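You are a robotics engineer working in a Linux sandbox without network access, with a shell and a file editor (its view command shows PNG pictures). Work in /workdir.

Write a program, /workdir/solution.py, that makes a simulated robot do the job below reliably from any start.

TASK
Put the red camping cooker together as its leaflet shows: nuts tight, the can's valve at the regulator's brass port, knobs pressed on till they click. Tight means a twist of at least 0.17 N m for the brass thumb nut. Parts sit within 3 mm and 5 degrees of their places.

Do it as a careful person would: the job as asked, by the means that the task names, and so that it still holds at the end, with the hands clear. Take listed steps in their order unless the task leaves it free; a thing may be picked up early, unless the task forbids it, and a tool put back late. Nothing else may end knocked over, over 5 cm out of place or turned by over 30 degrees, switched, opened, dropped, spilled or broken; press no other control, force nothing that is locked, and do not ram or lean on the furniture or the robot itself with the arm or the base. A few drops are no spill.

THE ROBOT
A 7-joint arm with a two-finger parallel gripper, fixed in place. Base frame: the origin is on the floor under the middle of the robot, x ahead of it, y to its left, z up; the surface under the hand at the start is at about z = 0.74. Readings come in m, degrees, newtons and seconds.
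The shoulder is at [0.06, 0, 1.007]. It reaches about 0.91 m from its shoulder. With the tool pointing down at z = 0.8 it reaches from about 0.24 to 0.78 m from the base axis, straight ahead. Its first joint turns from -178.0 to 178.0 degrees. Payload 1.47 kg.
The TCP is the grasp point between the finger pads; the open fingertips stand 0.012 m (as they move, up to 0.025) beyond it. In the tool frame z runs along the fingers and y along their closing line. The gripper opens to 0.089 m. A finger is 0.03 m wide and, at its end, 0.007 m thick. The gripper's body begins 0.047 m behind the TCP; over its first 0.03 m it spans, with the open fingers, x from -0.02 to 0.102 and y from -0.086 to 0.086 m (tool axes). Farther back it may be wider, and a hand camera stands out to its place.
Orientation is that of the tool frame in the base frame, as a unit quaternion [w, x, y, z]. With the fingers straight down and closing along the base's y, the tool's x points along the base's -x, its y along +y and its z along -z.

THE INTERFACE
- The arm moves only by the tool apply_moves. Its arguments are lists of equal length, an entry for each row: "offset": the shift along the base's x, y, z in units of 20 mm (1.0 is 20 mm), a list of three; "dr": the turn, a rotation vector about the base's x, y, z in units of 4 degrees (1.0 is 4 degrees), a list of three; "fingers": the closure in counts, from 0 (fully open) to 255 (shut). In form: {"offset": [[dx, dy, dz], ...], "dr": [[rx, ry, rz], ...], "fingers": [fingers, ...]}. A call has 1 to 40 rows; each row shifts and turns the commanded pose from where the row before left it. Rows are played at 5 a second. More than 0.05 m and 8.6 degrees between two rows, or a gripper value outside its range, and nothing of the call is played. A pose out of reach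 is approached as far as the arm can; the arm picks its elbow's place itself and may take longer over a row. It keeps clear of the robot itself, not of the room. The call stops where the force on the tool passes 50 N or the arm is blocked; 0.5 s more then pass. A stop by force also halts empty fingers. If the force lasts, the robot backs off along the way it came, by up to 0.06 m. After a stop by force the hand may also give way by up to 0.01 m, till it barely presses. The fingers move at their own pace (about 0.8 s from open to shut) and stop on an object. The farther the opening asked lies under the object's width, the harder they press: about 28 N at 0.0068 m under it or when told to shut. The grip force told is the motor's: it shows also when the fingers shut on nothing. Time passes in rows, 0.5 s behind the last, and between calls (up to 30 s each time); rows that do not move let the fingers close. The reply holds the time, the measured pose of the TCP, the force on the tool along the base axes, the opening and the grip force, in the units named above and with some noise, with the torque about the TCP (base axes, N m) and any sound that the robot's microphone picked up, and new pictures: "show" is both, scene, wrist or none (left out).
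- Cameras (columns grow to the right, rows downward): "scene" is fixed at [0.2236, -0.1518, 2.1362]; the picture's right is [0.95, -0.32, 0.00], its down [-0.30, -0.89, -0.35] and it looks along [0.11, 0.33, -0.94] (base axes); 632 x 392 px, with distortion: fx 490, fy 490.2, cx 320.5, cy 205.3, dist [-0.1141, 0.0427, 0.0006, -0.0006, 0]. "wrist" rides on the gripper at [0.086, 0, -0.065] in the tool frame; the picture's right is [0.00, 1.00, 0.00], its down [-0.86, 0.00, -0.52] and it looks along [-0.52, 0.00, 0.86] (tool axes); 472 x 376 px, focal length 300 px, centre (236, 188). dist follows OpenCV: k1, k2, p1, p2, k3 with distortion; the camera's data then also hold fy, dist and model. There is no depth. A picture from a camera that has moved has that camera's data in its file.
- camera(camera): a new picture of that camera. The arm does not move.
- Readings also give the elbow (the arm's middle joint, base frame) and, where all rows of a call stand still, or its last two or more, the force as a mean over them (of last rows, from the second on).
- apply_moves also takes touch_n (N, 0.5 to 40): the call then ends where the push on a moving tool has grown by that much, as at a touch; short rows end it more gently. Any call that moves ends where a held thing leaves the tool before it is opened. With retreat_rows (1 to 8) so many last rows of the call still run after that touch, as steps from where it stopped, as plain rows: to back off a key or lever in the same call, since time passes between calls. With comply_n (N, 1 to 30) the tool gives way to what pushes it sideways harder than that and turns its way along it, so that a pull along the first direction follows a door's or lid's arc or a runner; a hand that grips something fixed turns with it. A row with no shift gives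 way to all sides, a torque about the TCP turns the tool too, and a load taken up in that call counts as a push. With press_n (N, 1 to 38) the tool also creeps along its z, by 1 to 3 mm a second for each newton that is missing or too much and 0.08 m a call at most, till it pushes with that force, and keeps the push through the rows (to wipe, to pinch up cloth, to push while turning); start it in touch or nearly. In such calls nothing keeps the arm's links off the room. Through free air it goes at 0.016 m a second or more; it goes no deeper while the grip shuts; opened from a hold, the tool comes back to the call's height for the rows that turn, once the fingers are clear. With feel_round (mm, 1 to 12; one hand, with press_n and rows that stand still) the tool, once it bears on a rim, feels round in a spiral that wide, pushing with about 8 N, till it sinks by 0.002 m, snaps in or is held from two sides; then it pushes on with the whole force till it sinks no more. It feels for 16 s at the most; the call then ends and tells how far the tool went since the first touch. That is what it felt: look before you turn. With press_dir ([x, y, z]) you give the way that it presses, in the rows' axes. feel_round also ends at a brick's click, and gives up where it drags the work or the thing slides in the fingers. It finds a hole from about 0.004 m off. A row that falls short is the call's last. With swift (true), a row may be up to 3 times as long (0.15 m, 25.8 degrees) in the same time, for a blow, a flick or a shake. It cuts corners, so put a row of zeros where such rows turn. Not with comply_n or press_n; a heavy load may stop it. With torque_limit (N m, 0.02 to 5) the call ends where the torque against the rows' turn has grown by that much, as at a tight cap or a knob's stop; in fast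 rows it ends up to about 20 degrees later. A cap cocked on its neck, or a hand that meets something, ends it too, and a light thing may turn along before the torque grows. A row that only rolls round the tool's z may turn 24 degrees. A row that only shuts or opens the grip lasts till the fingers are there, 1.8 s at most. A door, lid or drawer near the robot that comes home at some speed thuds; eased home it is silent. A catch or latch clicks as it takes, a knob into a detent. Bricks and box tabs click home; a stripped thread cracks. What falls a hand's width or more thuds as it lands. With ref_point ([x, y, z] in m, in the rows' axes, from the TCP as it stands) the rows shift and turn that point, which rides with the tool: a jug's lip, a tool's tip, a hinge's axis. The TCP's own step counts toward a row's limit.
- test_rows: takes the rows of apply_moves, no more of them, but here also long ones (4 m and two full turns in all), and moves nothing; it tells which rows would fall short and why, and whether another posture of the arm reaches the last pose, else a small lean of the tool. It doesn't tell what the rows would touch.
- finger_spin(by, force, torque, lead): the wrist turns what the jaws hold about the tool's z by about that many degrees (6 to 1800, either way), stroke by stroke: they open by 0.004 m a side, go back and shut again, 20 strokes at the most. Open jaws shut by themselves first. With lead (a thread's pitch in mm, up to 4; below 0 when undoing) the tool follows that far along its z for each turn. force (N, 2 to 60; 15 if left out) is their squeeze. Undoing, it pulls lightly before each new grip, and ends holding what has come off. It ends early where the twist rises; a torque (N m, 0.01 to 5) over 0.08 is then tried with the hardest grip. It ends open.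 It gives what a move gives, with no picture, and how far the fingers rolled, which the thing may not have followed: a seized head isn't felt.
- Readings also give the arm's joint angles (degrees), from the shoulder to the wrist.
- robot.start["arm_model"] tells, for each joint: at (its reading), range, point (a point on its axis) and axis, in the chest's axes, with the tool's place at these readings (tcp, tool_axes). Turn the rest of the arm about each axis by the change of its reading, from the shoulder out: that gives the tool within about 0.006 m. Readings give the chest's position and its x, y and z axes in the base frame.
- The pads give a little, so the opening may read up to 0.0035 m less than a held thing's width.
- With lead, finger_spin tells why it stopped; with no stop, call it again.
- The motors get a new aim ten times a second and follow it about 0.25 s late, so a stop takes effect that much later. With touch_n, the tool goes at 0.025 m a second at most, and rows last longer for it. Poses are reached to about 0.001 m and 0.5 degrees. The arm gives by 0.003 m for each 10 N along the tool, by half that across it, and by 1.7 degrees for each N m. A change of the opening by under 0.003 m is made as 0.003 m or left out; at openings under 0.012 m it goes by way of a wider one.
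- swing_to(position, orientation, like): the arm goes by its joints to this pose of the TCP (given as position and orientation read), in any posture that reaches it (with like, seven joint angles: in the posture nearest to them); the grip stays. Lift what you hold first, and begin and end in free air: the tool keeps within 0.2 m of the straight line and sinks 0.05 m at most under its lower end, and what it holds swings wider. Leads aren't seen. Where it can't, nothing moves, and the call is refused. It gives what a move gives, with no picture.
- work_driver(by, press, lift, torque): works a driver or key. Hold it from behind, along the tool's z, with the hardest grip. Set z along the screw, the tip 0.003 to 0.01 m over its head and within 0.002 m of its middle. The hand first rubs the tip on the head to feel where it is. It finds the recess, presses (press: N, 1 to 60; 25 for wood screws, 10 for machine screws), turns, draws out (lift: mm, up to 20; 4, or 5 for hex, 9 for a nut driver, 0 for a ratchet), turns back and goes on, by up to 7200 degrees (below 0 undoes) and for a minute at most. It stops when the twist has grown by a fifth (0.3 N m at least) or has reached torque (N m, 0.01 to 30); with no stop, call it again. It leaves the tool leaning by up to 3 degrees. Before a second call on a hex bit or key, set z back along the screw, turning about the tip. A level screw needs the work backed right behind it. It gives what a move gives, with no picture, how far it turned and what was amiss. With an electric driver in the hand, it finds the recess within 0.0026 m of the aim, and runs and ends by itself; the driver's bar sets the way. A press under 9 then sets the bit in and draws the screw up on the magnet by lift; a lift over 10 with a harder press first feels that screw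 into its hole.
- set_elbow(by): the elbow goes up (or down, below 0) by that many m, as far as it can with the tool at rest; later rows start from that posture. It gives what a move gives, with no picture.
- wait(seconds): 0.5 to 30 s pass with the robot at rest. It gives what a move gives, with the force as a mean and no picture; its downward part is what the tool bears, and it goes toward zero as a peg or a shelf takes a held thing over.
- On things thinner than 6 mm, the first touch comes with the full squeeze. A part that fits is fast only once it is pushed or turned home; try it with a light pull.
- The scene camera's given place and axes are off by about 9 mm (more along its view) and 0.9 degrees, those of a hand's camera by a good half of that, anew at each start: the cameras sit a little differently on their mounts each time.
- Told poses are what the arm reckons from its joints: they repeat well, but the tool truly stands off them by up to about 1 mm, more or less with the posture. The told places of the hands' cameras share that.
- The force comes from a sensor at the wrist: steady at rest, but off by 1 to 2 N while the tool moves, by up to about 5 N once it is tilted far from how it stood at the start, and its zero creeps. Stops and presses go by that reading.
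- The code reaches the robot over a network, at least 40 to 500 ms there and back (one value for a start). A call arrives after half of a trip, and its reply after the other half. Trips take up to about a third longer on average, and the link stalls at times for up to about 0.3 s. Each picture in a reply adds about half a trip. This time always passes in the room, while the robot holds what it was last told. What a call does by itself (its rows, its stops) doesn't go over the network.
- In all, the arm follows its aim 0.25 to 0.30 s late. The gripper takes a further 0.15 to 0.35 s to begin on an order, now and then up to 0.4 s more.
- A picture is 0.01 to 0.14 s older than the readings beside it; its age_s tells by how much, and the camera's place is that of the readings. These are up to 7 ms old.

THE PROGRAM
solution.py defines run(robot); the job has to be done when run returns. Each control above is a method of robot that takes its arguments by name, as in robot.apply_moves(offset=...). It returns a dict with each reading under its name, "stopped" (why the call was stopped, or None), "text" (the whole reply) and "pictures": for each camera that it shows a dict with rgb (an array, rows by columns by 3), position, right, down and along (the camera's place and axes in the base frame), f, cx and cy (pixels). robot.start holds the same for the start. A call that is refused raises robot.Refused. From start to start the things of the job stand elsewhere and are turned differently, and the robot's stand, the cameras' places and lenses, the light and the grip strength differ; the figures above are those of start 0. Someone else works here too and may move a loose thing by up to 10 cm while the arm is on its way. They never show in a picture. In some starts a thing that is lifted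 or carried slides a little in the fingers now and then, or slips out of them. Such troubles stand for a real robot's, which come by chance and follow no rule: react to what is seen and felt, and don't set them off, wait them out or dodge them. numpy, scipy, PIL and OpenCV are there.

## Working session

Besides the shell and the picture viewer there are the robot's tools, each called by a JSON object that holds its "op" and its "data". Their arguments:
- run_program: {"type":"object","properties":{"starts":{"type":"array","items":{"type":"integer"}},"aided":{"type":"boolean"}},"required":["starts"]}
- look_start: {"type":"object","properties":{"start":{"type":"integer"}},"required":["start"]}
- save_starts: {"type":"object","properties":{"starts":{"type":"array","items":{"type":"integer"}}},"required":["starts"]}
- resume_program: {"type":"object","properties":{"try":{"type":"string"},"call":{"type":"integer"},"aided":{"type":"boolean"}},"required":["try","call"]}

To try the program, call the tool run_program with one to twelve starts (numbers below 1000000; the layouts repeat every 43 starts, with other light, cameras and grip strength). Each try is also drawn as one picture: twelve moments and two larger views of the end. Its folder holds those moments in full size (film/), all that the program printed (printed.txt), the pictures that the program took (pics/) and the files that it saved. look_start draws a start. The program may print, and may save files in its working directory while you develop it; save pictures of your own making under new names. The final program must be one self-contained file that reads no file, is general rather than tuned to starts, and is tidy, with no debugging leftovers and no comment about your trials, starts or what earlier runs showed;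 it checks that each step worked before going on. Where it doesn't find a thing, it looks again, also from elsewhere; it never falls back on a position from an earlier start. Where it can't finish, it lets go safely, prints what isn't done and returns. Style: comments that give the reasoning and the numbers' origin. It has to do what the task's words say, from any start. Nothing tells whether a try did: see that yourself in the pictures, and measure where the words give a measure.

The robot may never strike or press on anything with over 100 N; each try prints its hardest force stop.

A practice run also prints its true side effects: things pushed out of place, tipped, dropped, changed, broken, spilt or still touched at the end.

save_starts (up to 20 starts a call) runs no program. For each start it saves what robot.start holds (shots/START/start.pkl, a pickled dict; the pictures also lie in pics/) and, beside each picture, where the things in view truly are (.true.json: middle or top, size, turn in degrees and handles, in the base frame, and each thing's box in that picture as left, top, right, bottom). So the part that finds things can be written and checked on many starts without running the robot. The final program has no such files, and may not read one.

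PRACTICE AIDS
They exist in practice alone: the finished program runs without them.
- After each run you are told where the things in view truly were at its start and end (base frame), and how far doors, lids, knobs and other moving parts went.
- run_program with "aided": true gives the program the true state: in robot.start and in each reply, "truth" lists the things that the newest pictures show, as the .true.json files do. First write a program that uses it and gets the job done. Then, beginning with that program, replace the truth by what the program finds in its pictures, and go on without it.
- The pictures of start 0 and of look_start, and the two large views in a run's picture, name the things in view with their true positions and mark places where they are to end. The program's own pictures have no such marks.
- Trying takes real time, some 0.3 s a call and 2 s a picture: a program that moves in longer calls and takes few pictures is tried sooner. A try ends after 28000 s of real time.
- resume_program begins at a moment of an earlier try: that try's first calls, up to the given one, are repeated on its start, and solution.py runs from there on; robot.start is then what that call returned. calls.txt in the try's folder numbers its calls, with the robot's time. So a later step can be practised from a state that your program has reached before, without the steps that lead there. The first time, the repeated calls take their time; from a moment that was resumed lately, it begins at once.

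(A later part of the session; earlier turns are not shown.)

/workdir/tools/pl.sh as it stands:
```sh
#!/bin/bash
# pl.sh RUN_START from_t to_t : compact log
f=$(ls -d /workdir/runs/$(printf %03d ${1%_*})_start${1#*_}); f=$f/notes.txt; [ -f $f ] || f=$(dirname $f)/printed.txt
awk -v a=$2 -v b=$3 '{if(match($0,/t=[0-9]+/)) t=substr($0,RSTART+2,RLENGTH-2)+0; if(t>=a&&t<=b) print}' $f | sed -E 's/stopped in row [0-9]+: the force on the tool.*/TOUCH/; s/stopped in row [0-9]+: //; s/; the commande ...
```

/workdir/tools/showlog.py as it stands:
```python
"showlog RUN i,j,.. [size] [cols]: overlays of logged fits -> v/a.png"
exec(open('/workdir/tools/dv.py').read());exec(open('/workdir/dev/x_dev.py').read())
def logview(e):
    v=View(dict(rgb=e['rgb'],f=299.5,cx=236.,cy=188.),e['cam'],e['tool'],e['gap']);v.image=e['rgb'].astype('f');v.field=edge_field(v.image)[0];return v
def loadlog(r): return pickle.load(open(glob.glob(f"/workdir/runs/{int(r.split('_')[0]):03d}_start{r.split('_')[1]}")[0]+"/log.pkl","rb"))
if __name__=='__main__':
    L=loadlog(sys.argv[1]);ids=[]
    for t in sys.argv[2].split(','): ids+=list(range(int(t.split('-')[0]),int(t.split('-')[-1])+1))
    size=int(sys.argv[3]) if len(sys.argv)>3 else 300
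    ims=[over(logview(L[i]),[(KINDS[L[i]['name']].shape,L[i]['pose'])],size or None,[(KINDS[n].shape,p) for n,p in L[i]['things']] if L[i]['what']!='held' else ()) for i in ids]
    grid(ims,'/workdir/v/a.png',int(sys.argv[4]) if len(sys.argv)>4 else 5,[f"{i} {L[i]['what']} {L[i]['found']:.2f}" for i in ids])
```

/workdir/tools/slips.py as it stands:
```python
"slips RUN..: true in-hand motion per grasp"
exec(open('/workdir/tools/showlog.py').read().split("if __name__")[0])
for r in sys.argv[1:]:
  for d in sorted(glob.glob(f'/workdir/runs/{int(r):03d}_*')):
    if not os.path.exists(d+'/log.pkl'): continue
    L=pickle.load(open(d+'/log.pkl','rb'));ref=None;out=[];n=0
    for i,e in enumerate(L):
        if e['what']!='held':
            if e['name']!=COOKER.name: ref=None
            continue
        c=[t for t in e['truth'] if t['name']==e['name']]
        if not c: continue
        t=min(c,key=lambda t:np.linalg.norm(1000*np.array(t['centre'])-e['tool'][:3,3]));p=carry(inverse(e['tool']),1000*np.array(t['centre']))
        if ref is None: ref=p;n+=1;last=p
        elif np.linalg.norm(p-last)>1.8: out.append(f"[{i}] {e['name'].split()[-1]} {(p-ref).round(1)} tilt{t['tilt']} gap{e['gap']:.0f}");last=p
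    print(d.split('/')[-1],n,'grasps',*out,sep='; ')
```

```bash
cd /workdir && cat dev/p2_shape.py dev/p4_vision.py dev/p7_search.py
```

```text
class Shape:
    """A thing in its own frame: solids that hide, and edges that pictures show."""

    def __init__(self, spacing=2.0):
        self.spacing = spacing
        self.solids = []        # (frame, low corner, high corner, radius or None, +1 or -1 for a hole)
        self.barrels = []       # (frame, radius, z0, z1): their outline depends on the eye
        self.points = np.zeros((0, 3))
        self.tangents = np.zeros((0, 3))

    def add(self, points, tangents, frame):
        self.points = np.vstack([self.points, carry(frame, points)])
        self.tangents = np.vstack([self.tangents, tangents @ frame[:3, :3].T])

    def line(self, a, b, frame=np.eye(4)):
        a, b = np.array(a, float), np.array(b, float)
        length = np.linalg.norm(b - a)
        n = max(1, round(length / self.spacing))
        self.add(a + np.outer((np.arange(n) + 0.5) / n, b - a), np.tile((b - a) / length, (n, 1)), frame)

    def loop(self, corners, frame=np.eye(4)):
        for a, b in zip(corners, corners[1:] + corners[:1]):
            self.line(a, b, frame)

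    def rectangle(self, x0, x1, y0, y1, z, frame=np.eye(4)):
        self.loop([(x0, y0, z), (x1, y0, z), (x1, y1, z), (x0, y1, z)], frame)

    def circle(self, r, z, frame=np.eye(4)):
        a = np.linspace(0, 2 * np.pi, max(12, round(2 * np.pi * r / self.spacing)), endpoint=False)
        self.add(np.c_[r * np.cos(a), r * np.sin(a), 0 * a + z], np.c_[-np.sin(a), np.cos(a), 0 * a], frame)

    def block(self, x0, x1, y0, y1, z0, z1, frame=np.eye(4), sign=1, edges="top foot side"):
        self.solids.append((frame, np.array([x0, y0, z0], float), np.array([x1, y1, z1], float), None, sign))
        for name, z in (("foot", z0), ("top", z1)):
            if name in edges:
                self.rectangle(x0, x1, y0, y1, z, frame)
        if "side" in edges:
            for x, y in ((x0, y0), (x1, y0), (x1, y1), (x0, y1)):
                self.line((x, y, z0), (x, y, z1), frame)

    def drum(self, r, z0, z1, frame=np.eye(4), sign=1, edges="top foot side"):
        self.solids.append((frame, np.array([-r, -r, z0], float), np.array([r, r, z1], float), r, sign))
        for name, z in (("foot", z0), ("top", z1)):
            if name in edges:
                self.circle(r, z, frame)
        if "side" in edges:
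            self.barrels.append((frame, r, z0, z1))

    def include(self, other, pose):
        self.add(other.points, other.tangents, pose)
        self.solids += [(pose @ frame, *sizes) for frame, *sizes in other.solids]
        self.barrels += [(pose @ frame, *sizes) for frame, *sizes in other.barrels]

    def hides(self, points, eye):
        """Which of the points have more than a graze of material between them and the eye."""
        material = np.zeros(len(points))
        for frame, low, high, r, sign in self.solids:
            back = inverse(frame)
            p = carry(back, points)
            d = carry(back, eye) - p
            length = np.linalg.norm(d, axis=1)
            d = d / length[:, None] + 1e-9
            a, b = (low - p) / d, (high - p) / d
            enter = np.maximum(np.minimum(a, b).max(1), 0)
            leave = np.minimum(np.maximum(a, b).min(1), length)
            if r is not None:
                dd, pd = (d[:, :2] ** 2).sum(1), (p[:, :2] * d[:, :2]).sum(1)
                root = np.sqrt(np.maximum(pd ** 2 - dd * ((p[:, :2] ** 2).sum(1) - r * r), 0))
                enter, leave = np.maximum(enter, (-pd - root) / dd), np.minimum(leave, (-pd + root) / dd)
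            material += sign * np.maximum(leave - enter, 0)
        return material > 0.5

    def edges(self, eye):
        """Points and tangents of the edges and outlines that an eye at this place sees."""
        outline = Shape(self.spacing)
        for frame, r, z0, z1 in self.barrels:
            e = carry(inverse(frame), eye)
            if np.hypot(e[0], e[1]) > 1.2 * r:
                for side in (-1, 1):
                    a = np.arctan2(e[1], e[0]) + side * np.arccos(r / np.hypot(e[0], e[1]))
                    outline.line((r * np.cos(a), r * np.sin(a), z0), (r * np.cos(a), r * np.sin(a), z1), frame)
        points = np.vstack([self.points, outline.points])
        tangents = np.vstack([self.tangents, outline.tangents])
        seen = ~self.hides(points, eye)
        return points[seen], tangents[seen]

    @cached_property
    def radius(self):
        return float(np.hypot(self.points[:, 0], self.points[:, 1]).max())

    @cached_property
    def skin(self):
        """Points all over the surface, 5 mm apart, to keep the hand away from."""
        faces = [self.points]
        for frame, low, high, r, sign in self.solids:
            axes = [np.linspace(a, b, int((b - a) / 5) + 2) for a, b in zip(low, high)]
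            p = np.stack(np.meshgrid(*axes, indexing="ij"), -1).reshape(-1, 3)
            p = p[((p == low) | (p == high)).any(1)]
            if r is not None:
                p[:, :2] *= np.minimum(1, r / (np.hypot(p[:, 0], p[:, 1]) + 1e-9))[:, None]
            if sign > 0:
                faces.append(carry(frame, p))
        points = np.vstack(faces)
        for frame, low, high, r, sign in self.solids:
            if sign < 0:
                p = carry(inverse(frame), points)
                hollow = ((p > low + (0.1, 0.1, -0.1)) & (p < high - (0.1, 0.1, -0.1))).all(1)
                points = points[~(hollow & (r is None or np.hypot(p[:, 0], p[:, 1]) < r - 0.1))]
        return points


# ---------------------------------------------------------------- seeing

# Middle and half width of the hue, least and most saturation, and most value of each colour.
COLOURS = {"red": (0, 14, 0.5, 1, 9), "orange": (22, 11, 0.55, 1, 9), "brass": (45, 15, 0.35, 1, 9),
           "wood": (36, 14, 0.2, 0.8, 9), "blue": (220, 25, 0.4, 1, 9), "black": (0, 180, 0, 0.6, 0.4),
           "grey": (0, 180, 0, 0.3, 9), "any": (0, 180, 0, 9, 9)}


def sample(image, uv):
    uv = uv.astype(np.float32)
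    return cv2.remap(image, uv[..., 0], uv[..., 1], cv2.INTER_LINEAR)


def edge_field(image, floor=None):
    """Per pixel (cos, sin) of twice the edge normal's angle: length 1 on an edge, 0 off it.

    Doubling the angle makes light-on-dark and dark-on-light the same, which matters because
    the metal parts are now darker, now brighter than the table.  Also gives the floor, the
    squared contrast that counts as half an edge.
    """
    gx, gy = cv2.Sobel(image, -1, 1, 0, scale=1 / 8), cv2.Sobel(image, -1, 0, 1, scale=1 / 8)
    xx, yy, xy = (gx * gx).sum(2), (gy * gy).sum(2), (gx * gy).sum(2)
    floor = floor or 12.0 + 6.0 * float(np.median(xx + yy))     # well above the picture's grain
    return np.dstack([xx - yy, 2 * xy]) / (xx + yy + floor)[..., None], floor


def camera_pose(picture):
    pose = shift(1000 * np.array(picture["position"]))
    axes = np.array([picture["right"], picture["down"], picture["along"]]).T
    pose[:3, :3] = Rotation.from_matrix(axes).as_matrix()
    return pose


class View:
    """A pinhole picture, the pose of its camera, and the fingers that stand in it."""

    def __init__(self, picture, pose, tool=None, gap=None):
        rgb = picture["rgb"]
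        self.f, self.centre = picture["f"], np.array([picture["cx"], picture["cy"]])
        if "dist" in picture:
            lens = np.array([[self.f, 0, picture["cx"]], [0, picture["fy"], picture["cy"]], [0, 0, 1]])
            plain = lens.copy()
            plain[1, 1] = self.f
            rgb = cv2.undistort(rgb, lens, np.asarray(picture["dist"], float), None, plain)
        self.image = cv2.GaussianBlur(rgb.astype(np.float32), (0, 0), 0.7)
        self.field, self.floor = edge_field(self.image)
        self.pose, self.tool, self.gap = pose, tool, gap

    @cached_property
    def hsv(self):
        """Hue, saturation and value, balanced so that the brightest pale surface is white."""
        pixels = self.image[::4, ::4].reshape(-1, 3)
        darkest = pixels.min(1)
        low, high = np.percentile(darkest, (75, 95))
        white = np.median(pixels[(darkest >= low) & (darkest <= high)], axis=0)
        return cv2.cvtColor(self.image / white, cv2.COLOR_RGB2HSV)

    def painted(self, colour):
        hue, saturation, value = self.hsv.transpose(2, 0, 1)
        middle, width, least, most, brightest = COLOURS[colour]
        return ((np.abs(wrap(hue - middle)) <= width) & (saturation >= least) & (saturation <= most)
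                & (value <= brightest))

    def on_level(self, uv, z):
        """Where the rays of these pixels meet the height z."""
        rays = np.c_[(uv - self.centre) / self.f, np.ones(len(uv))] @ self.pose[:3, :3].T
        return self.pose[:3, 3] + rays * (z - self.pose[2, 3]) / np.minimum(rays[:, 2:], -1e-3)

    def project(self, points):
        p = carry(inverse(self.pose), points)
        return self.centre + self.f * p[..., :2] / np.maximum(p[..., 2:], 1.0)

    def shows(self, points, blockers=()):
        """Which points lie in the picture, hidden neither by the fingers nor by the blockers."""
        uv = self.project(points)
        seen = ((uv > 3) & (uv < np.array(self.image.shape[1::-1]) - 4)).all(1)
        fingers = [] if self.tool is None else [(finger_shape(round(self.gap)), self.tool)]
        for shape, pose in list(blockers) + fingers:
            back = inverse(pose)
            seen[seen] = ~shape.hides(carry(back, points[seen]), carry(back, self.pose[:3, 3]))
        return seen

    def edges(self, shape, pose, blockers=()):
        """The shape's edges that this view should show, in the shape's frame."""
        points, tangents = shape.edges(carry(inverse(pose), self.pose[:3, 3]))
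        seen = self.shows(carry(pose, points), blockers)
        return points[seen], tangents[seen]

    def normals(self, points, tangents):
        """Pixels of edge points (base frame) and the edges' unit normals in the picture."""
        uv = self.project(points)
        along = self.project(points + 0.2 * tangents) - uv
        along /= np.linalg.norm(along, axis=-1, keepdims=True) + 1e-9
        return uv, along[..., ::-1] * (-1, 1)

    def match(self, points, tangents, pose, reach):
        """Look up to reach pixels to either side of each edge point for the picture's own edge.

        Gives its offset, its weight, the point in camera axes, and how the predicted offset
        grows as that point moves.
        """
        world = carry(pose, points)
        uv, normal = self.normals(world, tangents @ pose[:3, :3].T)
        steps = span(reach + 1, 0.5)
        profile = sample(self.image, uv[:, None] + normal[:, None] * steps[:, None])
        slope = np.linalg.norm(profile[:, 2:] - profile[:, :-2], axis=2)
        before, peak, after, steps = slope[:, :-2], slope[:, 1:-1], slope[:, 2:], steps[2:-2]
        merit = np.sqrt(peak) * ((peak >= before) & (peak > after)) * np.exp(-(steps / reach) ** 2)
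        best = np.arange(len(uv)), merit.argmax(1)
        bend = np.minimum(before[best] - 2 * peak[best] + after[best], -1e-6)
        offset = steps[best[1]] + np.clip(0.25 * (before[best] - after[best]) / bend, -0.25, 0.25)
        weight = (merit[best] > 0) * peak[best] ** 2 / (peak[best] ** 2 + 60)
        p = carry(inverse(self.pose), world)
        gain = np.c_[normal, -(normal * p[:, :2]).sum(1) / p[:, 2]] * self.f / p[:, 2:]
        return offset, weight, p, gain


def sweep(views, shape, poses, blockers=()):
    """Mean agreement (-1 to 1) of the pictures' edges with the shape at each of the poses.

    The poses lie close together, so the edges in sight are those of the middle one.
    """
    poses = np.asarray(poses)
    total, count = np.zeros(len(poses)), 8      # so that a few edges that agree by chance count little
    for view in views:
        points, tangents = view.edges(shape, poses[len(poses) // 2], blockers)
        skip = len(points) // 250 + 1
        points, tangents = points[::skip], tangents[::skip]
        if len(points) == 0:
            continue
        for start in range(0, len(poses), 1000):
            some = poses[start:start + 1000]
            turns = some[:, :3, :3].transpose(0, 2, 1)
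            uv, n = view.normals(points @ turns + some[:, None, :3, 3], tangents @ turns)
            seen = sample(view.field, uv)
            agree = seen[..., 0] * (n[..., 0] ** 2 - n[..., 1] ** 2) + seen[..., 1] * 2 * n[..., 0] * n[..., 1]
            total[start:start + 1000] += agree.sum(1)
        count += len(points)
    return total / count


def best_of(views, shape, poses, blockers=()):
    """The middle one of the poses, unless another agrees clearly better with the views."""
    scores = sweep(views, shape, poses, blockers)
    scores[len(poses) // 2] += 0.1
    return poses[scores.argmax()]


def nearby(pose, reach, step, yaws=(0,)):
    """Poses on a level grid round the given one, which comes in the middle of the list."""
    return np.array([shift(x, y, 0) @ shift(pose[:3, 3]) @ turn("z", a) @ shift(-pose[:3, 3]) @ pose
                     for a in yaws for x in span(reach, step) for y in span(reach, step)])


def twist_rows(points, gain):
    """Rows of a Jacobian for a small shift (mm) and turn (degrees) of the points' frame."""
    return np.c_[gain, np.radians(np.cross(points, gain))]


def fit(views, shape, pose, spread, blockers=(), frame=None, reaches=(3, 2, 1.5, 1.5)):
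    """Move the pose until the shape's edges lie on those in the views (robust Gauss-Newton).

    spread is how far it may be off in each of the six freedoms of frame, which by default has
    the base's axes and lies at the thing.  Also gives the share of its edges that were found.
    """
    frame = shift(pose[:3, 3]) if frame is None else frame
    stiffness = np.diag(1 / np.maximum(spread, 1e-4) ** 2)
    edges = [(view, *view.edges(shape, pose, blockers)) for view in views]
    edges = [e for e in edges if len(e[1])]
    change, fitted, found = np.zeros(6), pose, [0.0]
    for reach in reaches if edges else ():
        normal, pull, found = stiffness.copy(), -stiffness @ change, []
        for view, points, tangents in edges:
            offset, weight, _, gain = view.match(points, tangents, fitted, reach)
            found.extend((weight > 0.25) & (np.abs(offset) < 0.9))
            weight = weight / (1 + (3 * offset / reach) ** 2)
            rows = twist_rows(carry(inverse(frame) @ fitted, points), gain @ view.pose[:3, :3].T @ frame[:3, :3])
            normal += rows.T @ (rows * weight[:, None])
            pull += rows.T @ (weight * offset)
        change = change + np.linalg.solve(normal, pull)
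        fitted = frame @ screw(change) @ inverse(frame) @ pose
    return fitted, float(np.mean(found))


def level(xy, yaw=0.0, z=0.0):
    """The spread of a thing that stands flat."""
    return np.array([xy, xy, z, 0, 0, yaw])


def sharpen(views, kind, pose, reach, blockers=()):
    """From a pose within reach mm to the fitted one; also gives how well the edges agree there."""
    spins = kind.alike is not ROUND or lean_of(pose) > 1
    while reach > 1:
        step = max(1.0, reach / 4)
        poses = nearby(pose, reach, step, np.degrees(span(reach, step) / kind.shape.radius) if spins else (0,))
        pose, reach = poses[sweep(views, kind.shape, poses, blockers).argmax()], step
    pose, _ = fit(views, kind.shape, pose, level(2, 2 * spins), blockers)
    return pose, float(sweep(views, kind.shape, [pose], blockers)[0])


def calibrate(views, mount, pose):
    """Fit the hand camera's mount and the cooker's pose together to views from several sides.

    Turning the hand turns the mount's error with it while the cooker stays, which tells the two
    apart.  The first rounds go by where each view alone sees the cooker, up to 25 mm off; the
    others by the edges themselves.  Also gives the share of the edges that were found.
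    """
    sighted = []
    for view in views:
        poses = nearby(pose, 26, 2, (-1.5, 0, 1.5))
        own = poses[sweep([view], COOKER.shape, poses).argmax()]
        own, _ = fit([view], COOKER.shape, own, np.array([3, 3, 8, 1, 1, 1]), reaches=(8, 6, 5, 4, 3, 2, 1.5))
        sighted.append(inverse(view.pose) @ own)
    # The spreads are the stated error of the mount, and those of a cooker flat on the table.
    stiffness = np.diag(1 / np.array([6, 6, 6, 0.7, 0.7, 0.7, 20, 20, 3, 1e-4, 1e-4, 5]) ** 2)
    change, start = np.zeros(12), (mount, pose)
    for stage, reach in enumerate((40, 15, 6, 4, 3, 2, 1.5, 1.5)):
        normal, pull, found = stiffness.copy(), -stiffness @ change, []
        for view, own in zip(views, sighted):
            points, tangents = view.edges(COOKER.shape, pose)
            if len(points):
                offset, weight, p, gain = view.match(points, tangents, pose, reach)
                if stage < 3:
                    offset, weight = (gain * (carry(own, points) - p)).sum(1), np.ones(len(p))
                found.extend((weight > 0.25) & (np.abs(offset) < 0.9))
                weight = weight / (1 + (3 * offset / reach) ** 2)
                rows = np.c_[-twist_rows(p, gain), twist_rows(points, gain @ view.pose[:3, :3].T @ pose[:3, :3])]
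                normal += rows.T @ (rows * weight[:, None])
                pull += rows.T @ (weight * offset)
        change += np.linalg.solve(normal, pull)
        mount, pose = start[0] @ screw(change[:6]), start[1] @ screw(change[6:])
        for view in views:
            view.pose = view.tool @ mount
    return mount, pose, float(np.mean(found))


# ---------------------------------------------------------------- searching

class Plan:
    """The views' edges laid on level planes and averaged: a plan of the place, height by height.

    An edge that truly lies at a plane's height falls on the same spot from every view, while
    edges at other heights smear out.
    """
    CELL = 1.5

    def __init__(self, views, frame, half_x, half_y, hiders=()):
        self.views, self.size = views, (int(2 * half_x / self.CELL), int(2 * half_y / self.CELL))
        self.corner = frame @ shift(-half_x, -half_y, 0)
        self.masks, self.levels = [], {}
        for view in views:
            mask = np.zeros(view.image.shape[:2], np.uint8)
            mask[3:-3, 3:-3] = 1
            clouds = [carry(t.pose, t.kind.shape.points) for t in hiders]
            if view.tool is not None:
                clouds += [carry(view.tool, box_corners([box])) for box in hand_boxes(round(view.gap))[[0, 1, 4, 5]]]
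            for cloud in clouds:
                cv2.fillConvexPoly(mask, cv2.convexHull(view.project(cloud).clip(-9e3, 9e3).astype(np.int32)), 0)
            self.masks.append(cv2.erode(mask, np.ones((5, 5))))

    def flatten(self, z, layer):
        """The mean over the views of layer(view, warp), where warp lays a picture on the height z."""
        total, count = 0.0, np.float32(0.5)
        for view, mask in zip(self.views, self.masks):
            to_camera = (inverse(view.pose) @ self.corner @ shift(0, 0, z))[:3, [0, 1, 3]]
            lens = np.array([[view.f, 0, view.centre[0]], [0, view.f, view.centre[1]], [0, 0, 1]])
            warp = partial(cv2.warpPerspective, M=lens @ to_camera * (self.CELL, self.CELL, 1), dsize=self.size,
                           flags=cv2.INTER_LINEAR | cv2.WARP_INVERSE_MAP)
            seen = warp(mask)[..., None]
            total, count = total + seen * layer(view, warp), count + seen
        return total / count

    def level(self, z):
        if z not in self.levels:
            self.levels[z] = self.flatten(z, lambda view, warp: edge_field(warp(view.image), view.floor)[0])
        return self.levels[z]

    def candidates(self, kind, rest, count, yaws=None, taken=()):
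        """The likeliest poses of a thing that rests so, off the places of the things in taken.

        Big things are sought on a coarser plan, so that steps of 4 degrees do for all sizes.
        """
        points, tangents = kind.shape.edges(carry(inverse(rest), (0, 0, 5000)))
        points, tangents = carry(rest, points), tangents @ rest[:3, :3].T
        flat = np.flatnonzero(np.abs(tangents[:, 2]) < 0.3)
        flat = flat[np.linspace(0, len(flat) - 1, min(len(flat), 90)).astype(int)]
        points, tangents = points[flat], tangents[flat]
        radius = np.hypot(points[:, 0], points[:, 1]).max()
        coarser = int(max(1, radius / 25 / self.CELL + 0.5))
        cell, rim = coarser * self.CELL, int(radius / coarser / self.CELL) + 2
        heights, width, height = 4 * np.round(points[:, 2] / 4), self.size[0] // coarser, self.size[1] // coarser
        fields = {z: np.pad(cv2.resize(self.level(z)[:height * coarser, :width * coarser], (width, height),
                                       interpolation=cv2.INTER_AREA).transpose(2, 0, 1),
                            ((0, 0), (rim, rim), (rim, rim))) for z in set(heights)}
        if yaws is None:
            yaws = [0] if kind.alike is ROUND and lean_of(rest) < 1 else range(0, 360, 4)
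        best, best_yaw = np.full((height, width), -1, np.float32), np.zeros((height, width))
        for yaw in yaws:
            score = np.zeros_like(best)
            cells = np.round(carry(turn("z", yaw), points) / cell).astype(int) + rim
            angles = 2 * (np.arctan2(tangents[:, 1], tangents[:, 0]) + np.radians(yaw + 90))
            for (x, y, _), angle, z in zip(cells, angles, heights):
                for channel, share in zip(fields[z], (np.cos(angle), np.sin(angle))):
                    score = cv2.scaleAdd(channel[y:y + height, x:x + width], share, score)
            best_yaw[score > best] = yaw
            best = np.maximum(best, score)
        paint = self.flatten(np.median(heights), lambda view, warp: warp(np.float32(view.painted(kind.colour)))[..., None])
        best *= np.minimum(1, 0.3 + 8 * cv2.blur(cv2.resize(paint, (width, height)), (2 * rim - 3,) * 2))
        for thing in taken:
            outline = carry(inverse(self.corner) @ thing.pose, thing.kind.shape.points)[:, :2] / cell
            outline = cv2.convexHull(outline.round().astype(np.int32))
            cv2.fillConvexPoly(best, outline, -1)
            cv2.polylines(best, [outline], True, -1, int(14 / cell) + 1)    # no part is narrower than this
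        poses = []
        for _ in range(count):
            y, x = np.unravel_index(best.argmax(), best.shape)
            place = np.array([x, y]) * cell + (cell - self.CELL) / 2
            poses.append(self.corner @ upright(*place, 0, best_yaw[y, x]) @ rest)
            cv2.circle(best, (int(x), int(y)), max(4, rim // 4), -1, -1)
        return poses, cell


def tint(views, kind, pose, blockers=()):
    """The share of a thing's surface in sight that has its colour."""
    skin = kind.shape.skin[len(kind.shape.points):]
    skin, hits = skin[::len(skin) // 150 + 1], []
    for view in views if kind.colour != "any" else ():
        facing = carry(pose, skin[~kind.shape.hides(skin, carry(inverse(pose), view.pose[:3, 3]))])
        u, v = view.project(facing[view.shows(facing, blockers)]).round().astype(int).T
        hits.extend(view.painted(kind.colour)[v, u])
    return float(np.mean(hits)) if hits else 1.0


def sighting(plan, kind, rest, known, yaws=None):
    """The best fit of a thing that rests so, and its merit from 0 to 1: its edges, if its colour is there."""
    poses, cell = plan.candidates(kind, rest, 5, yaws, known)
    found = []
    for pose in poses:
        blockers = hiding(known, pose)
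        pose, edges = sharpen(plan.views, kind, pose, 1.5 * cell, blockers)
        # Only small marks tell the plate's quarter turns apart, and the regulator's half turns.
        if kind is DRIP_PLATE:
            turns = [pose, pose @ turn("z", 90)]
            pose = max(turns, key=lambda p: sweep(plan.views, stud_holes_shape(), [p], blockers)[0])
        elif kind is REGULATOR:
            turned = sharpen(plan.views, kind, pose @ turn("z", 180), 3, blockers)
            pose, edges = max((pose, edges), turned, key=lambda f: f[1])
        found.append((pose, edges * min(1, 0.3 + 7 * tint(plan.views, kind, pose, blockers))))
    return max(found, key=lambda f: f[1])


def hiding(things, pose):
    """Shapes and poses of those things that stand near enough to hide something at this pose."""
    return [(t.kind.shape, t.pose) for t in things
            if np.linalg.norm(t.pose[:3, 3] - pose[:3, 3]) < 110 + 1.3 * t.kind.shape.radius]


def aim(eye, target, roll=0.0):
    """The tool pose that has the camera at eye look at target; at roll 0 it is on the hand's far side."""
    along = (target - eye) / np.linalg.norm(target - eye)
    right = np.cross(along, turn("z", heading(eye) + roll)[:3, 0])
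    right /= np.linalg.norm(right)
    camera = shift(eye)
    camera[:3, :3] = np.array([right, np.cross(along, right), along]).T
    return camera @ inverse(MOUNT)


def reddest_spot(view):
    """Where, within the arm's reach, the view shows the most red at about the cooker's height."""
    spots = view.on_level(np.argwhere(view.painted("red"))[:, ::-1], TABLE + 60)
    spots = spots[np.hypot(spots[:, 0], spots[:, 1]) < 900]
    spots = spots[::len(spots) // 600 + 1]
    if len(spots) < 20:
        return None
    near = np.linalg.norm(spots[:, None] - spots, axis=2) < 150
    return spots[near[near.sum(1).argmax()]].mean(0)
```

```bash
cd /workdir && grep -h "spin" runs/023_start*/notes.txt | sed -E 's/the twist at the wrist rose to the torque asked for/TIGHT/' | head -90; tail -30 runs/023_start18/calls.txt | cut -c1-250
```

```text
  t=359 spin 854.90 None None 1090.00 175.60
  t=420 spin 852.70 None None 900.00 175.50
  t=448 spin 852.10 TIGHT None 161.00 148.20
  t=552 spin 855.60 None None 1050.00 153.60
  t=613 spin 853.20 None None 900.00 152.70
  t=650 spin 852.30 TIGHT None 254.00 8.60
  t=257 spin 853.60 None None 1090.00 174.60
  t=318 spin 851.00 None None 880.00 156.90
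  t=353 spin 849.40 TIGHT None 189.00 12.10
  t=454 spin 855.60 None None 1090.00 175.50
  t=515 spin 853.40 None None 880.00 156.90
  t=549 spin 852.40 TIGHT None 210.00 19.40
  t=238 spin 854.20 None None 1060.00 158.40
  t=301 spin 850.90 None None 900.00 158.30
  t=335 spin 850.20 TIGHT None 205.00 38.30
  t=435 spin 856.20 None None 1060.00 154.90
  t=497 spin 853.50 None None 900.00 155.40
  t=533 spin 853.40 TIGHT None 233.00 -5.40
  t=237 spin 855.20 None None 1070.00 164.70
  t=298 spin 852.50 None None 900.00 165.60
  t=332 spin 852.10 TIGHT None 173.00 13.50
  t=432 spin 855.90 None None 1070.00 165.60
  t=492 spin 853.70 None None 900.00 167.50
  t=526 spin 853.20 TIGHT None 197.00 -34.80
  t=258 spin 853.60 None None 1070.00 158.90
  t=321 spin 850.70 None None 900.00 159.80
  t=364 spin 849.00 TIGHT None 216.00 -72.70
  t=466 spin 854.40 None None 1090.00 175.00
  t=526 spin 854.50 None None 189.00 176.60
  t=554 spin 854.60 the arm has no room for the strokes None 2.00 176.60
  t=582 spin 854.70 the arm has no room for the strokes None 2.00 176.50
  t=612 spin 854.80 the arm has no room for the strokes None 2.00 176.50
  t=640 spin 854.90 the arm has no room for the strokes None 2.00 176.50
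  t=243 spin 855.70 None None 1070.00 162.40
  t=304 spin 853.80 None None 900.00 164.20
  t=341 spin 853.10 TIGHT None 233.00 -3.30
  t=440 spin 854.10 None None 1070.00 162.80
  t=501 spin 852.30 None None 900.00 163.10
  t=534 spin 852.50 TIGHT None 183.00 17.70
  t=242 spin 854.60 None None 1060.00 160.60
  t=304 spin 852.00 None None 900.00 160.90
  t=338 spin 850.50 TIGHT None 183.00 13.90
  t=465 spin 856.10 None None 1060.00 156.20
  t=527 spin 854.10 None None 900.00 156.30
  t=574 spin 853.90 TIGHT None 285.00 -14.90
  t=255 spin 854.60 None None 1050.00 155.60
  t=318 spin 852.40 None None 900.00 155.20
  t=352 spin 851.80 TIGHT None 232.00 -18.00
  t=491 spin 854.50 None None 1050.00 150.10
  t=554 spin 851.40 None None 910.00 159.80
  t=590 spin 851.30 TIGHT None 213.00 -32.80
  t=252 spin 855.60 None None 1090.00 175.60
  t=314 spin 853.20 None None 900.00 175.50
  t=348 spin 852.10 TIGHT None 183.00 32.20
  t=447 spin 854.10 None None 1080.00 168.90
  t=509 spin 851.60 None None 890.00 160.80
  t=542 spin 851.60 TIGHT None 194.00 25.70
  t=250 spin 855.80 None None 1060.00 162.90
  t=312 spin 853.10 None None 900.00 163.30
  t=358 spin 852.20 TIGHT None 280.00 10.20
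  t=457 spin 854.80 None None 1090.00 175.00
  t=519 spin 852.80 None None 900.00 175.30
  t=554 spin 852.50 TIGHT None 197.00 -23.70
  t=276 spin 857.20 None None 1060.00 155.90
  t=336 spin 853.40 None None 900.00 157.20
  t=372 spin 852.90 TIGHT None 208.00 -30.20
  t=476 spin 854.50 None None 1070.00 162.60
  t=537 spin 852.10 None None 900.00 163.50
  t=580 spin 850.40 TIGHT None 224.00 -56.40
134 373.1 s apply_moves
135 373.2 s camera
136 374.9 s apply_moves
137 377.9 s swing_to
138 378.8 s swing_to
139 379.9 s apply_moves
140 380.0 s camera
141 381.5 s apply_moves
142 383.6 s apply_moves
143 384.8 s apply_moves
144 384.9 s camera
145 386.9 s apply_moves
146 386.9 s camera
147 388.6 s apply_moves
148 389.9 s swing_to
149 392.4 s swing_to
150 394.3 s apply_moves
151 394.4 s camera
152 396.2 s apply_moves
153 396.3 s camera
154 397.8 s apply_moves
155 400.4 s apply_moves
156 466.2 s finger_spin
157 526.1 s finger_spin
158 554.0 s finger_spin
159 582.3 s finger_spin
160 611.8 s finger_spin
161 639.9 s finger_spin
162 641.4 s apply_moves
163 644.2 s apply_moves
```

```bash
cd /workdir && ls runs/023_start18 runs/023_start18/film; cat runs/023_start18/printed.txt; python - <<'E'
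import json,glob
for f in glob.glob('runs/023_start18/*.json*'): print(f)
E
cat tools/sheet.py | head -30
```

```text
runs/023_start18:
calls.txt
film
film.png
log.pkl
notes.txt
pics
printed.txt
solution.py

runs/023_start18/film:
00_0s.png
01_17s.png
02_35s.png
03_52s.png
04_92s.png
05_113s.png
06_144s.png
07_169s.png
08_258s.png
09_384s.png
10_554s.png
11_644s.png
Stopped because the arm found no clear way to a pose. Not fitted: brass thumb nut, brass flame ring, black burner top, wind guard ring, black pan arm, black pan arm, black pan arm, black pan arm, gas regulator, slim butane can, red bay cover, orange spark button, blue lock knob, black gas knob
The hand could not be drawn back: the arm found no clear way to a pose
import sys,cv2,numpy as np
def sheet(files,out,cols=3,scale=1,crop=None):
    ims=[]
    for f in files:
        im=cv2.imread(f)
        if crop: im=im[crop[1]:crop[3],crop[0]:crop[2]]
        im=cv2.resize(im,None,fx=scale,fy=scale,interpolation=cv2.INTER_CUBIC if scale>1 else cv2.INTER_AREA)
        cv2.putText(im,f[-28:],(3,12),0,0.4,(0,255,255),1)
        ims.append(im)
    h=max(i.shape[0] for i in ims);w=max(i.shape[1] for i in ims)
    rows=(len(ims)+cols-1)//cols
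    S=np.zeros((rows*h,cols*w,3),np.uint8)
    for k,i in enumerate(ims): S[k//cols*h:k//cols*h+i.shape[0],k%cols*w:k%cols*w+i.shape[1]]=i
    cv2.imwrite(out,S)
if __name__=='__main__':
    out,cols,scale=sys.argv[1],int(sys.argv[2]),float(sys.argv[3])
    crop=None;fs=sys.argv[4:]
    if ',' in fs[0]: crop=list(map(int,fs[0].split(',')));fs=fs[1:]
    sheet(fs,out,cols,scale,crop)
```

```bash
cd /workdir && python tools/sheet.py v/a.png 3 1 runs/023_start18/film/{09,10,11}*.png; python tools/showlog.py 23_18 36 400 1 >/dev/null; cp v/a.png v/b.png;  python tools/sheet.py v/a.png 3 1 runs/023_start18/film/{09,10,11}*.png; python -c "
import cv2;print(cv2.imread('v/a.png').shape)"
```

```text
(400, 1920, 3)
```

View /workdir/v/a.png

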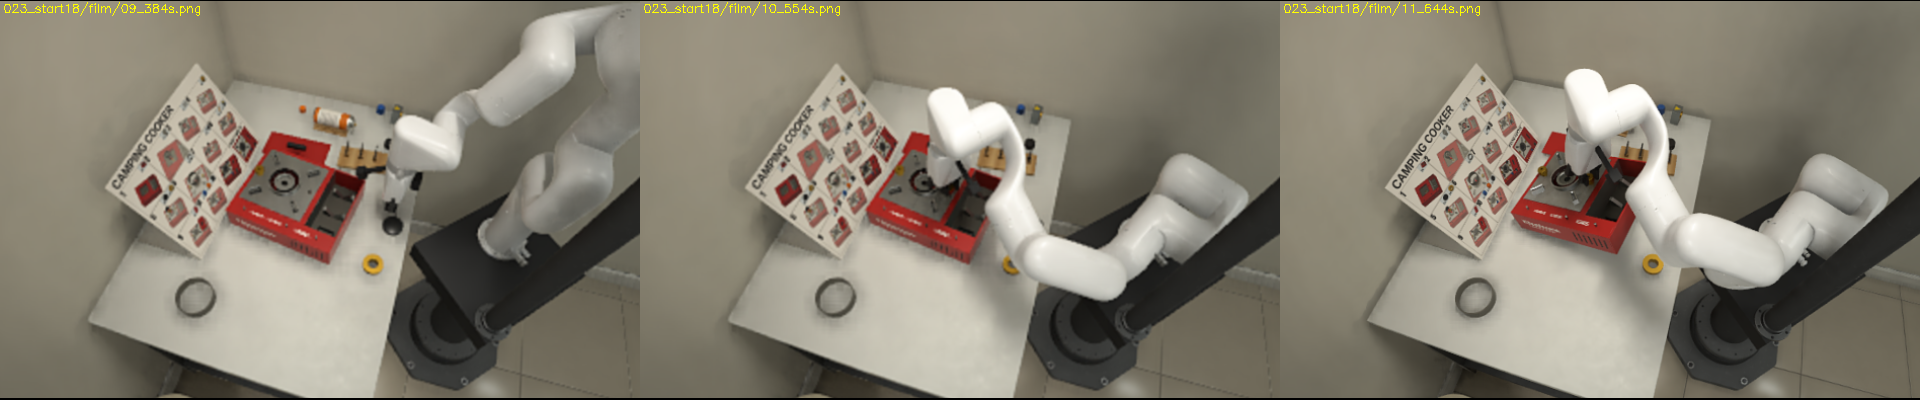

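```bash
cd /workdir && cat > solution.py <<'E'
import numpy as np
np.set_printoptions(precision=1, suppress=True, linewidth=200)
def run(robot):
    def show(w, r): print(w, round(r['t']), np.array(r['joint angles']), 1000*np.array(r['position']), round(1000*r['elbow'][2]), r.get('fingers rolled'), (r['stopped'] or '')[:30], round(1000*r['finger_gap'],1))
    show('start', robot.start)
    for by in (100, 100, 100, 240, 240, 360, 360):
        show(by, robot.finger_spin(by=by, force=15, torque=0.25, lead=1.0))
    r = robot.set_elbow(by=0.3); show('elbow', r)
    r = robot.finger_spin(by=360, force=15, torque=0.25, lead=1.0); show(360, r); print(r['text'])
E
```

```text
(no output)
```

{"op": "resume_program", "data": {"try": "023_start18", "call": 155, "aided": true}}

```text
start 18: the program ran to its end; ended at 581 s after 9 calls; force stops 0; side effects: none; picture: runs/024_start18/film.png
truly, at the start (base frame, m): red camping cooker middle [0.4, 0.433, 0.784], turned -143.0 degrees; burner body middle [0.324, 0.632, 0.767], turned -12.0 degrees; brass flame ring middle [0.161, 0.345, 0.749], turned 52.0 degrees; black burner top middle [0.23, 0.239, 0.748], turned 137.0 degrees; steel drip plate middle [0.135, 0.534, 0.748], turned -139.0 degrees; wind guard ring middle [0.288, 0.765, 0.754], turned -6.0 degrees; black pan arm middle [0.41, 0.133, 0.774], turned -41.0 degrees; black pan arm middle [0.438, 0.165, 0.774], turned -41.0 degrees; black pan arm middle [0.465, 0.197, 0.774], turned -41.0 degrees; black pan arm middle [0.492, 0.229, 0.774], turned -41.0 degrees; gas regulator middle [0.554, 0.007, 0.767], turned 127.0 degrees; slim butane can middle [0.625, 0.191, 0.771], turned -47.0 degrees; red bay cover middle [0.594, 0.343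, 0.753], turned -45.0 degrees; brass thumb nut middle [0.317, 0.243, 0.751], turned 156.0 degrees; brass thumb nut middle [0.288, 0.205, 0.751], turned 60.0 degrees; black gas knob middle [0.475, 0.085, 0.75], turned -38.0 degrees
truly, at the end (base frame, m): red camping cooker middle [0.399, 0.433, 0.784], turned -143.0 degrees; burner body middle [0.446, 0.447, 0.797], turned -21.0 degrees; brass flame ring middle [0.161, 0.345, 0.749], turned 52.0 degrees; black burner top middle [0.23, 0.239, 0.748], turned 137.0 degrees; steel drip plate middle [0.446, 0.446, 0.824], turned -144.0 degrees; wind guard ring middle [0.288, 0.765, 0.754], turned -6.0 degrees; black pan arm middle [0.41, 0.133, 0.774], turned -41.0 degrees; black pan arm middle [0.465, 0.197, 0.774], turned -41.0 degrees; black pan arm middle [0.492, 0.229, 0.774], turned -41.0 degrees; gas regulator middle [0.554, 0.007, 0.767], turned 127.0 degrees; red bay cover middle [0.594, 0.343, 0.753], turned -45.0 degrees; brass thumb nut middle [0.504, 0.49, 0.83], turned -49.0 degrees; brass thumb nut middle [0.387, 0.403, 0.831], turned -5.0 degrees; black gas knob middle [0.475, 0.085, 0.75], turned -38.0 degrees; blue lock knob middle [0.612, 0.028, 0.752], turned -70.0 degrees; pan arm holder middle [0.454, 0.179, 0.752], turned -41.0 degrees
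start 400 [ 49.2  17.2   2.  113.8  -0.9  49.6  -0.2] [386.8 403.4 857.2] 1271 None stopped in row 10: the force o 24.8
100 408 [ 53.9  17.   -3.2 114.3   1.6  48.9  97.9] [386.9 403.5 856.9] 1272 100.0  38.1
100 423 [ 57.3  17.   -6.8 114.6   3.   48.6 136.7] [387.1 403.1 856.5] 1272 100.0  37.7
100 444 [ 53.   16.7  -2.4 115.1   1.3  47.9 118. ] [387.  403.1 856.2] 1273 100.0  36.7
240 471 [ 34.8  17.6  17.  114.8  -6.2  48.3   3.4] [387.1 403.1 855.4] 1271 240.0  38.1
240 490 [ 40.6  17.1  10.7 115.1  -3.   47.8  61.2] [386.9 403.1 854.7] 1272 240.0  38.1
360 519 [ 38.7  17.1  12.5 115.6  -3.4  47.   60.7] [387.3 402.9 853.3] 1272 360.0  38.1
360 549 [ 38.   17.4  13.3 115.6  -3.7  46.8  61.2] [387.2 402.8 851. ] 1271 360.0  37.7
elbow 550 [ 38.   17.4  13.3 115.6  -3.7  46.8  61.2] [387.2 402.9 851. ] 1271 None  37.7
360 581 [ 37.4  17.3  13.8 116.3  -3.9  45.8  61.3] [386.7 402.9 849.4] 1272 360.0  37.1
t: 580.7
position: [0.3867, 0.4029, 0.8494]
orientation: [-0.014, 0.998, -0.069, -0.003]
wrist_force: [-0.7, -0.4, -0.1]
mean force: [-0.71, -0.07, -0.06]
wrist_torque: [0.09, -0.09, -0.04]
finger_gap: 0.0371
grip_force: 0.0
joint angles: [37.4, 17.3, 13.8, 116.3, -3.9, 45.8, 61.3]
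elbow: [0.16, 0.0929, 1.2718]
chest position: [-0.0001, -0.0001, 1.0069]
chest axes: [[1.0, 0.0, 0.0], [0.0, 1.0, 0.0], [0.0, 0.0, 1.0]]
fingers rolled: 360.0
strokes: 4
```

```bash
cd /workdir; python tools/slips.py 23 | cut -c1-200 | head -40; tools/pl.sh 23_5 905 965; tools/pl.sh 23_14 612 660; tools/pl.sh 23_10 175 215
```

```text
023_start10; 16; grasps
023_start11; 15; grasps
023_start13; 15; grasps
023_start14; 16; grasps; [69] ring [ 0.1 -0.4  7.1] tilt1 gap5
023_start16; 2; grasps; [20] plate [-1.3 -0.4  7.7] tilt4 gap82
023_start18; 4; grasps
023_start22; 15; grasps
023_start27; 17; grasps
023_start4; 16; grasps
023_start5; 15; grasps
023_start8; 15; grasps
023_start9; 17; grasps; [26] nut [-0.8  1.8 -0.7] tilt0 gap25; [64] ring [-0.2  1.8  0.2] tilt1 gap5; [76] arm [-1.6 -0.8  0.4] tilt0 gap4; [84] arm [1.3 1.6 0. ] tilt0 gap4
 t=919 felt [1. 2.2 3.1] [-0.2 0.3 6.3] None
 [128] t=926 held slim butane can d=[ 0. 0. 0. 0. 0. -0.] f=0.45 gap=49.5 T[ 0.8 -0.2 -0.5] tilt88/24 yaw0
 [129] t=926 refit red camping cooker d=[ 0. -0.2 0.1 0. 0. 0. ] f=0.85 gap=49.5 T[0.4 1.3 0.1] tilt0/0 yaw0
 [130] t=928 held slim butane can d=[ 0. 0. 0. 0. 0. 0.] f=0.42 gap=49.5 T[ 1. -0.2 -0.5] tilt88/24 yaw-0
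 [131] t=928 refit red camping cooker d=[ 0.1 0.3 -0.1 0. 0. 0. ] f=0.86 gap=49.5 T[0.3 0.9 0.3] tilt0/0 yaw0
 t=933 lowered [-0.1 0.4 3.1] [ 0.4 -0.2 0.5] TOUCH
 t=935 pushed [0.3 1. 2.9] [-1.8 -1. 6.2] None
 t=952 felt [-1.1 -1.2 2.5] [-0.9 0.9 6.3] None
 [132] t=961 refit red camping cooker d=[-0.2 -0.1 0.6 0. 0. 0. ] f=0.63 gap=54.8 T[ 0.5 1.1 -0.3] tilt0/0 yaw0
 [133] t=961 refit slim butane can d=[-1.9 -1.8 1.1 -0.3 0.1 -0.1] f=0.85 gap=54.8 T[ 0.4 0.5 -1. ] tilt90/0 yaw0
 t=961 sits slim butane can [-0.5 -2.6 1.1 -0.3 0. -0.1] 0.85
 t=961 NOT SEATED
 t=961 way red bay cover (270, 20) 3.07 0.30 False
 [60] t=616 refit wind guard ring d=[-0.4 0.1 -0.3 0. 0. -0.1] f=0.76 gap=19.2 T[ 0. -0.9 0.3] tilt0/0
 [61] t=620 refit wind guard ring d=[-0.1 -0.1 0. 0. 0. 0. ] f=0.80 gap=19.2 T[ 0.2 -0.8 0.3] tilt0/0
 [62] t=620 refit wind guard ring d=[ 0.1 0.1 0. 0. 0. 0. ] f=0.78 gap=19.2 T[ 0.1 -0.9 0.3] tilt0/0
 [63] t=622 held wind guard ring d=[-0.1 -0.3 -0.4 -0.2 0.4 0. ] f=0.00 gap=5.1 T[-0.9 2.4 0.7] tilt0/0
 t=627 heard thud
 t=627 TROUBLE a swing was stopped: the held thing left the tool
 t=628 DROPPED wind guard ring [492.7 524.1 867.4] T[ -22.4 65.6 -127.4] tilt0/2
 found wind guard ring [470.1 590.4 740. ] m=0.77 T[-0.1 -0.4 0. ] tilt0/0
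 t=647 way wind guard ring (0, 0) 0.80 0.75 False
 [65] t=658 refit wind guard ring d=[ 0.4 0.2 -0.5 0. 0. -0.1] f=0.87 gap=18.2 T[-0.6 -0.6 0.5] tilt0/0
 [10] t=177 refit steel drip plate d=[-0.2 -1.2 0.5 0. 0. -0.3] f=0.78 gap=88.8 T[-0.8 0.9 -1. ] tilt0/0 yaw0
 [11] t=183 refit steel drip plate d=[ 0.2 0.2 0. 0. 0. 0. ] f=0.75 gap=88.8 T[-1. 0.7 -1. ] tilt0/0 yaw0
 [12] t=183 refit steel drip plate d=[-0.1 -0.1 -0.1 0. 0. 0. ] f=0.75 gap=88.8 T[-0.9 0.8 -0.9] tilt0/0 yaw0
 [13] t=186 held steel drip plate d=[0. 0. 0. -0.1 0. -0.1] f=0.00 gap=83.2 T[-0.8 0.8 -0.9] tilt0/0 yaw0
 t=188 TROUBLE lifting the steel drip plate was stopped: the held thing left the tool
 t=190 DROPPED steel drip plate [405.2 316.3 785.6] T[ -1.2 0.6 -46.1] tilt0/0 yaw-1
 found steel drip plate [404.1 316.1 740. ] m=0.59 T[-0.1 0.9 -0.5] tilt0/0 yaw-0
 t=210 way steel drip plate (75, 0) 1.76 0.59 False
```

```bash
cd /workdir && cat > tools/sits.py <<'E'
import sys,glob,re,numpy as np,collections
D=collections.defaultdict(list); L=collections.defaultdict(list)
for r in sys.argv[1:]:
  for f in sorted(glob.glob(f'/workdir/runs/{int(r):03d}_start*/notes.txt')):
    ev=[]
    for l in open(f):
        m=re.search(r't=\d+ (lowered|pushed|felt) \[(.*?)\]',l)
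        if m: ev.append((m[1][0],float(m[2].split()[2])))
        m=re.search(r'sits (.*?) \[(.*?)\] ([\d.]+)',l)
        if m:
            v=np.array(m[2].split(),float); D[m[1]].append((np.linalg.norm(v[:3]),np.hypot(v[3],v[4]),float(m[3]),v[2])); L[m[1]].append(''.join(e[0] for e in ev)); ev=[]
for k,v in D.items():
    v=np.array(v); print(f'{k:20s} n={len(v)} off med {np.median(v[:,0]):.1f} max {v[:,0].max():.1f} z {v[:,3].mean():.1f} lean max {v[:,1].max():.1f} found min {v[:,2].min():.2f} med {np.median(v[:,2]):.2f}', dict(collections.Counter(L[k])))
E
python tools/sits.py 23; grep -h " way " runs/023_start*/notes.txt | awk '{$1="";print}' | sed -E 's/\) .* (True|False)/) \1/; s/\([0-9]+, /(/' | sort | uniq -c | awk '{printf "%s; ", $0}' | sed -E 's/ +/ /g; s/way //g; s/False//g'
```

```text
burner body          n=12 off med 0.6 max 1.0 z 0.2 lean max 0.6 found min 0.69 med 0.83 {'l': 12}
steel drip plate     n=11 off med 0.6 max 1.2 z 0.3 lean max 0.4 found min 0.80 med 0.83 {'l': 11}
brass thumb nut      n=21 off med 0.3 max 0.7 z -0.0 lean max 2.3 found min 0.73 med 0.79 {'lp': 2, 'l': 18, 'll': 1}
brass flame ring     n=10 off med 0.7 max 1.1 z 0.0 lean max 1.1 found min 0.69 med 0.81 {'l': 10}
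black burner top     n=10 off med 0.8 max 1.1 z -0.1 lean max 1.3 found min 0.61 med 0.72 {'l': 10}
wind guard ring      n=10 off med 0.9 max 1.1 z -0.1 lean max 0.8 found min 0.59 med 0.83 {'l': 9, 'lp': 1}
black pan arm        n=40 off med 1.1 max 2.7 z -0.4 lean max 2.7 found min 0.58 med 0.75 {'l': 37, 'lp': 3}
gas regulator        n=10 off med 0.8 max 1.0 z 0.5 lean max 0.7 found min 0.70 med 0.75 {'lpf': 1, 'l': 9}
slim butane can      n=10 off med 1.4 max 2.9 z 1.2 lean max 0.6 found min 0.66 med 0.84 {'l': 8, 'lpflpf': 1, 'll': 1}
red bay cover        n=10 off med 0.8 max 2.1 z -0.0 lean max 0.5 found min 0.62 med 0.76 {'l': 5, 'lpf': 4, 'lp': 1}
orange spark button  n=10 off med 0.7 max 1.2 z 0.5 lean max 0.7 found min 0.78 med 0.90 {'lp': 4, 'l': 2, 'lpf': 4}
blue lock knob       n=10 off med 0.4 max 0.7 z 0.1 lean max 1.0 found min 0.68 med 0.76 {'l': 7, 'lpf': 3}
black gas knob       n=10 off med 0.3 max 0.8 z 0.2 lean max 0.8 found min 0.63 med 0.73 {'lp': 3, 'l': 6, 'lpf': 1}
 9 black burner top (0) ; 1 black burner top (10) ; 9 black gas knob (0) ; 1 black gas knob (10) ; 37 black pan arm (0) ; 3 black pan arm (10) ; 1 blue lock knob (-10) ; 7 blue lock knob (0) ; 2 blue lock knob (10) ; 7 brass flame ring (-20) ; 1 brass flame ring (-30) ; 2 brass flame ring (20) ; 1 brass thumb nut (-10) True; 23 brass thumb nut (0) ; 9 burner body (0) ; 3 burner body (10) ; 9 gas regulator (0) ; 1 gas regulator (10) ; 1 orange spark button (-10) ; 2 orange spark button (-30) ; 8 orange spark button (0) ; 6 red bay cover (0) ; 4 red bay cover (20) ; 8 slim butane can (0) ; 2 slim butane can (20) ; 1 slim butane can (50) True; 13 steel drip plate (0) ; 3 wind guard ring (-10) ; 8 wind guard ring (0) ; 1 wind guard ring (10) ; 1 wind guard ring (20) ; 
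```

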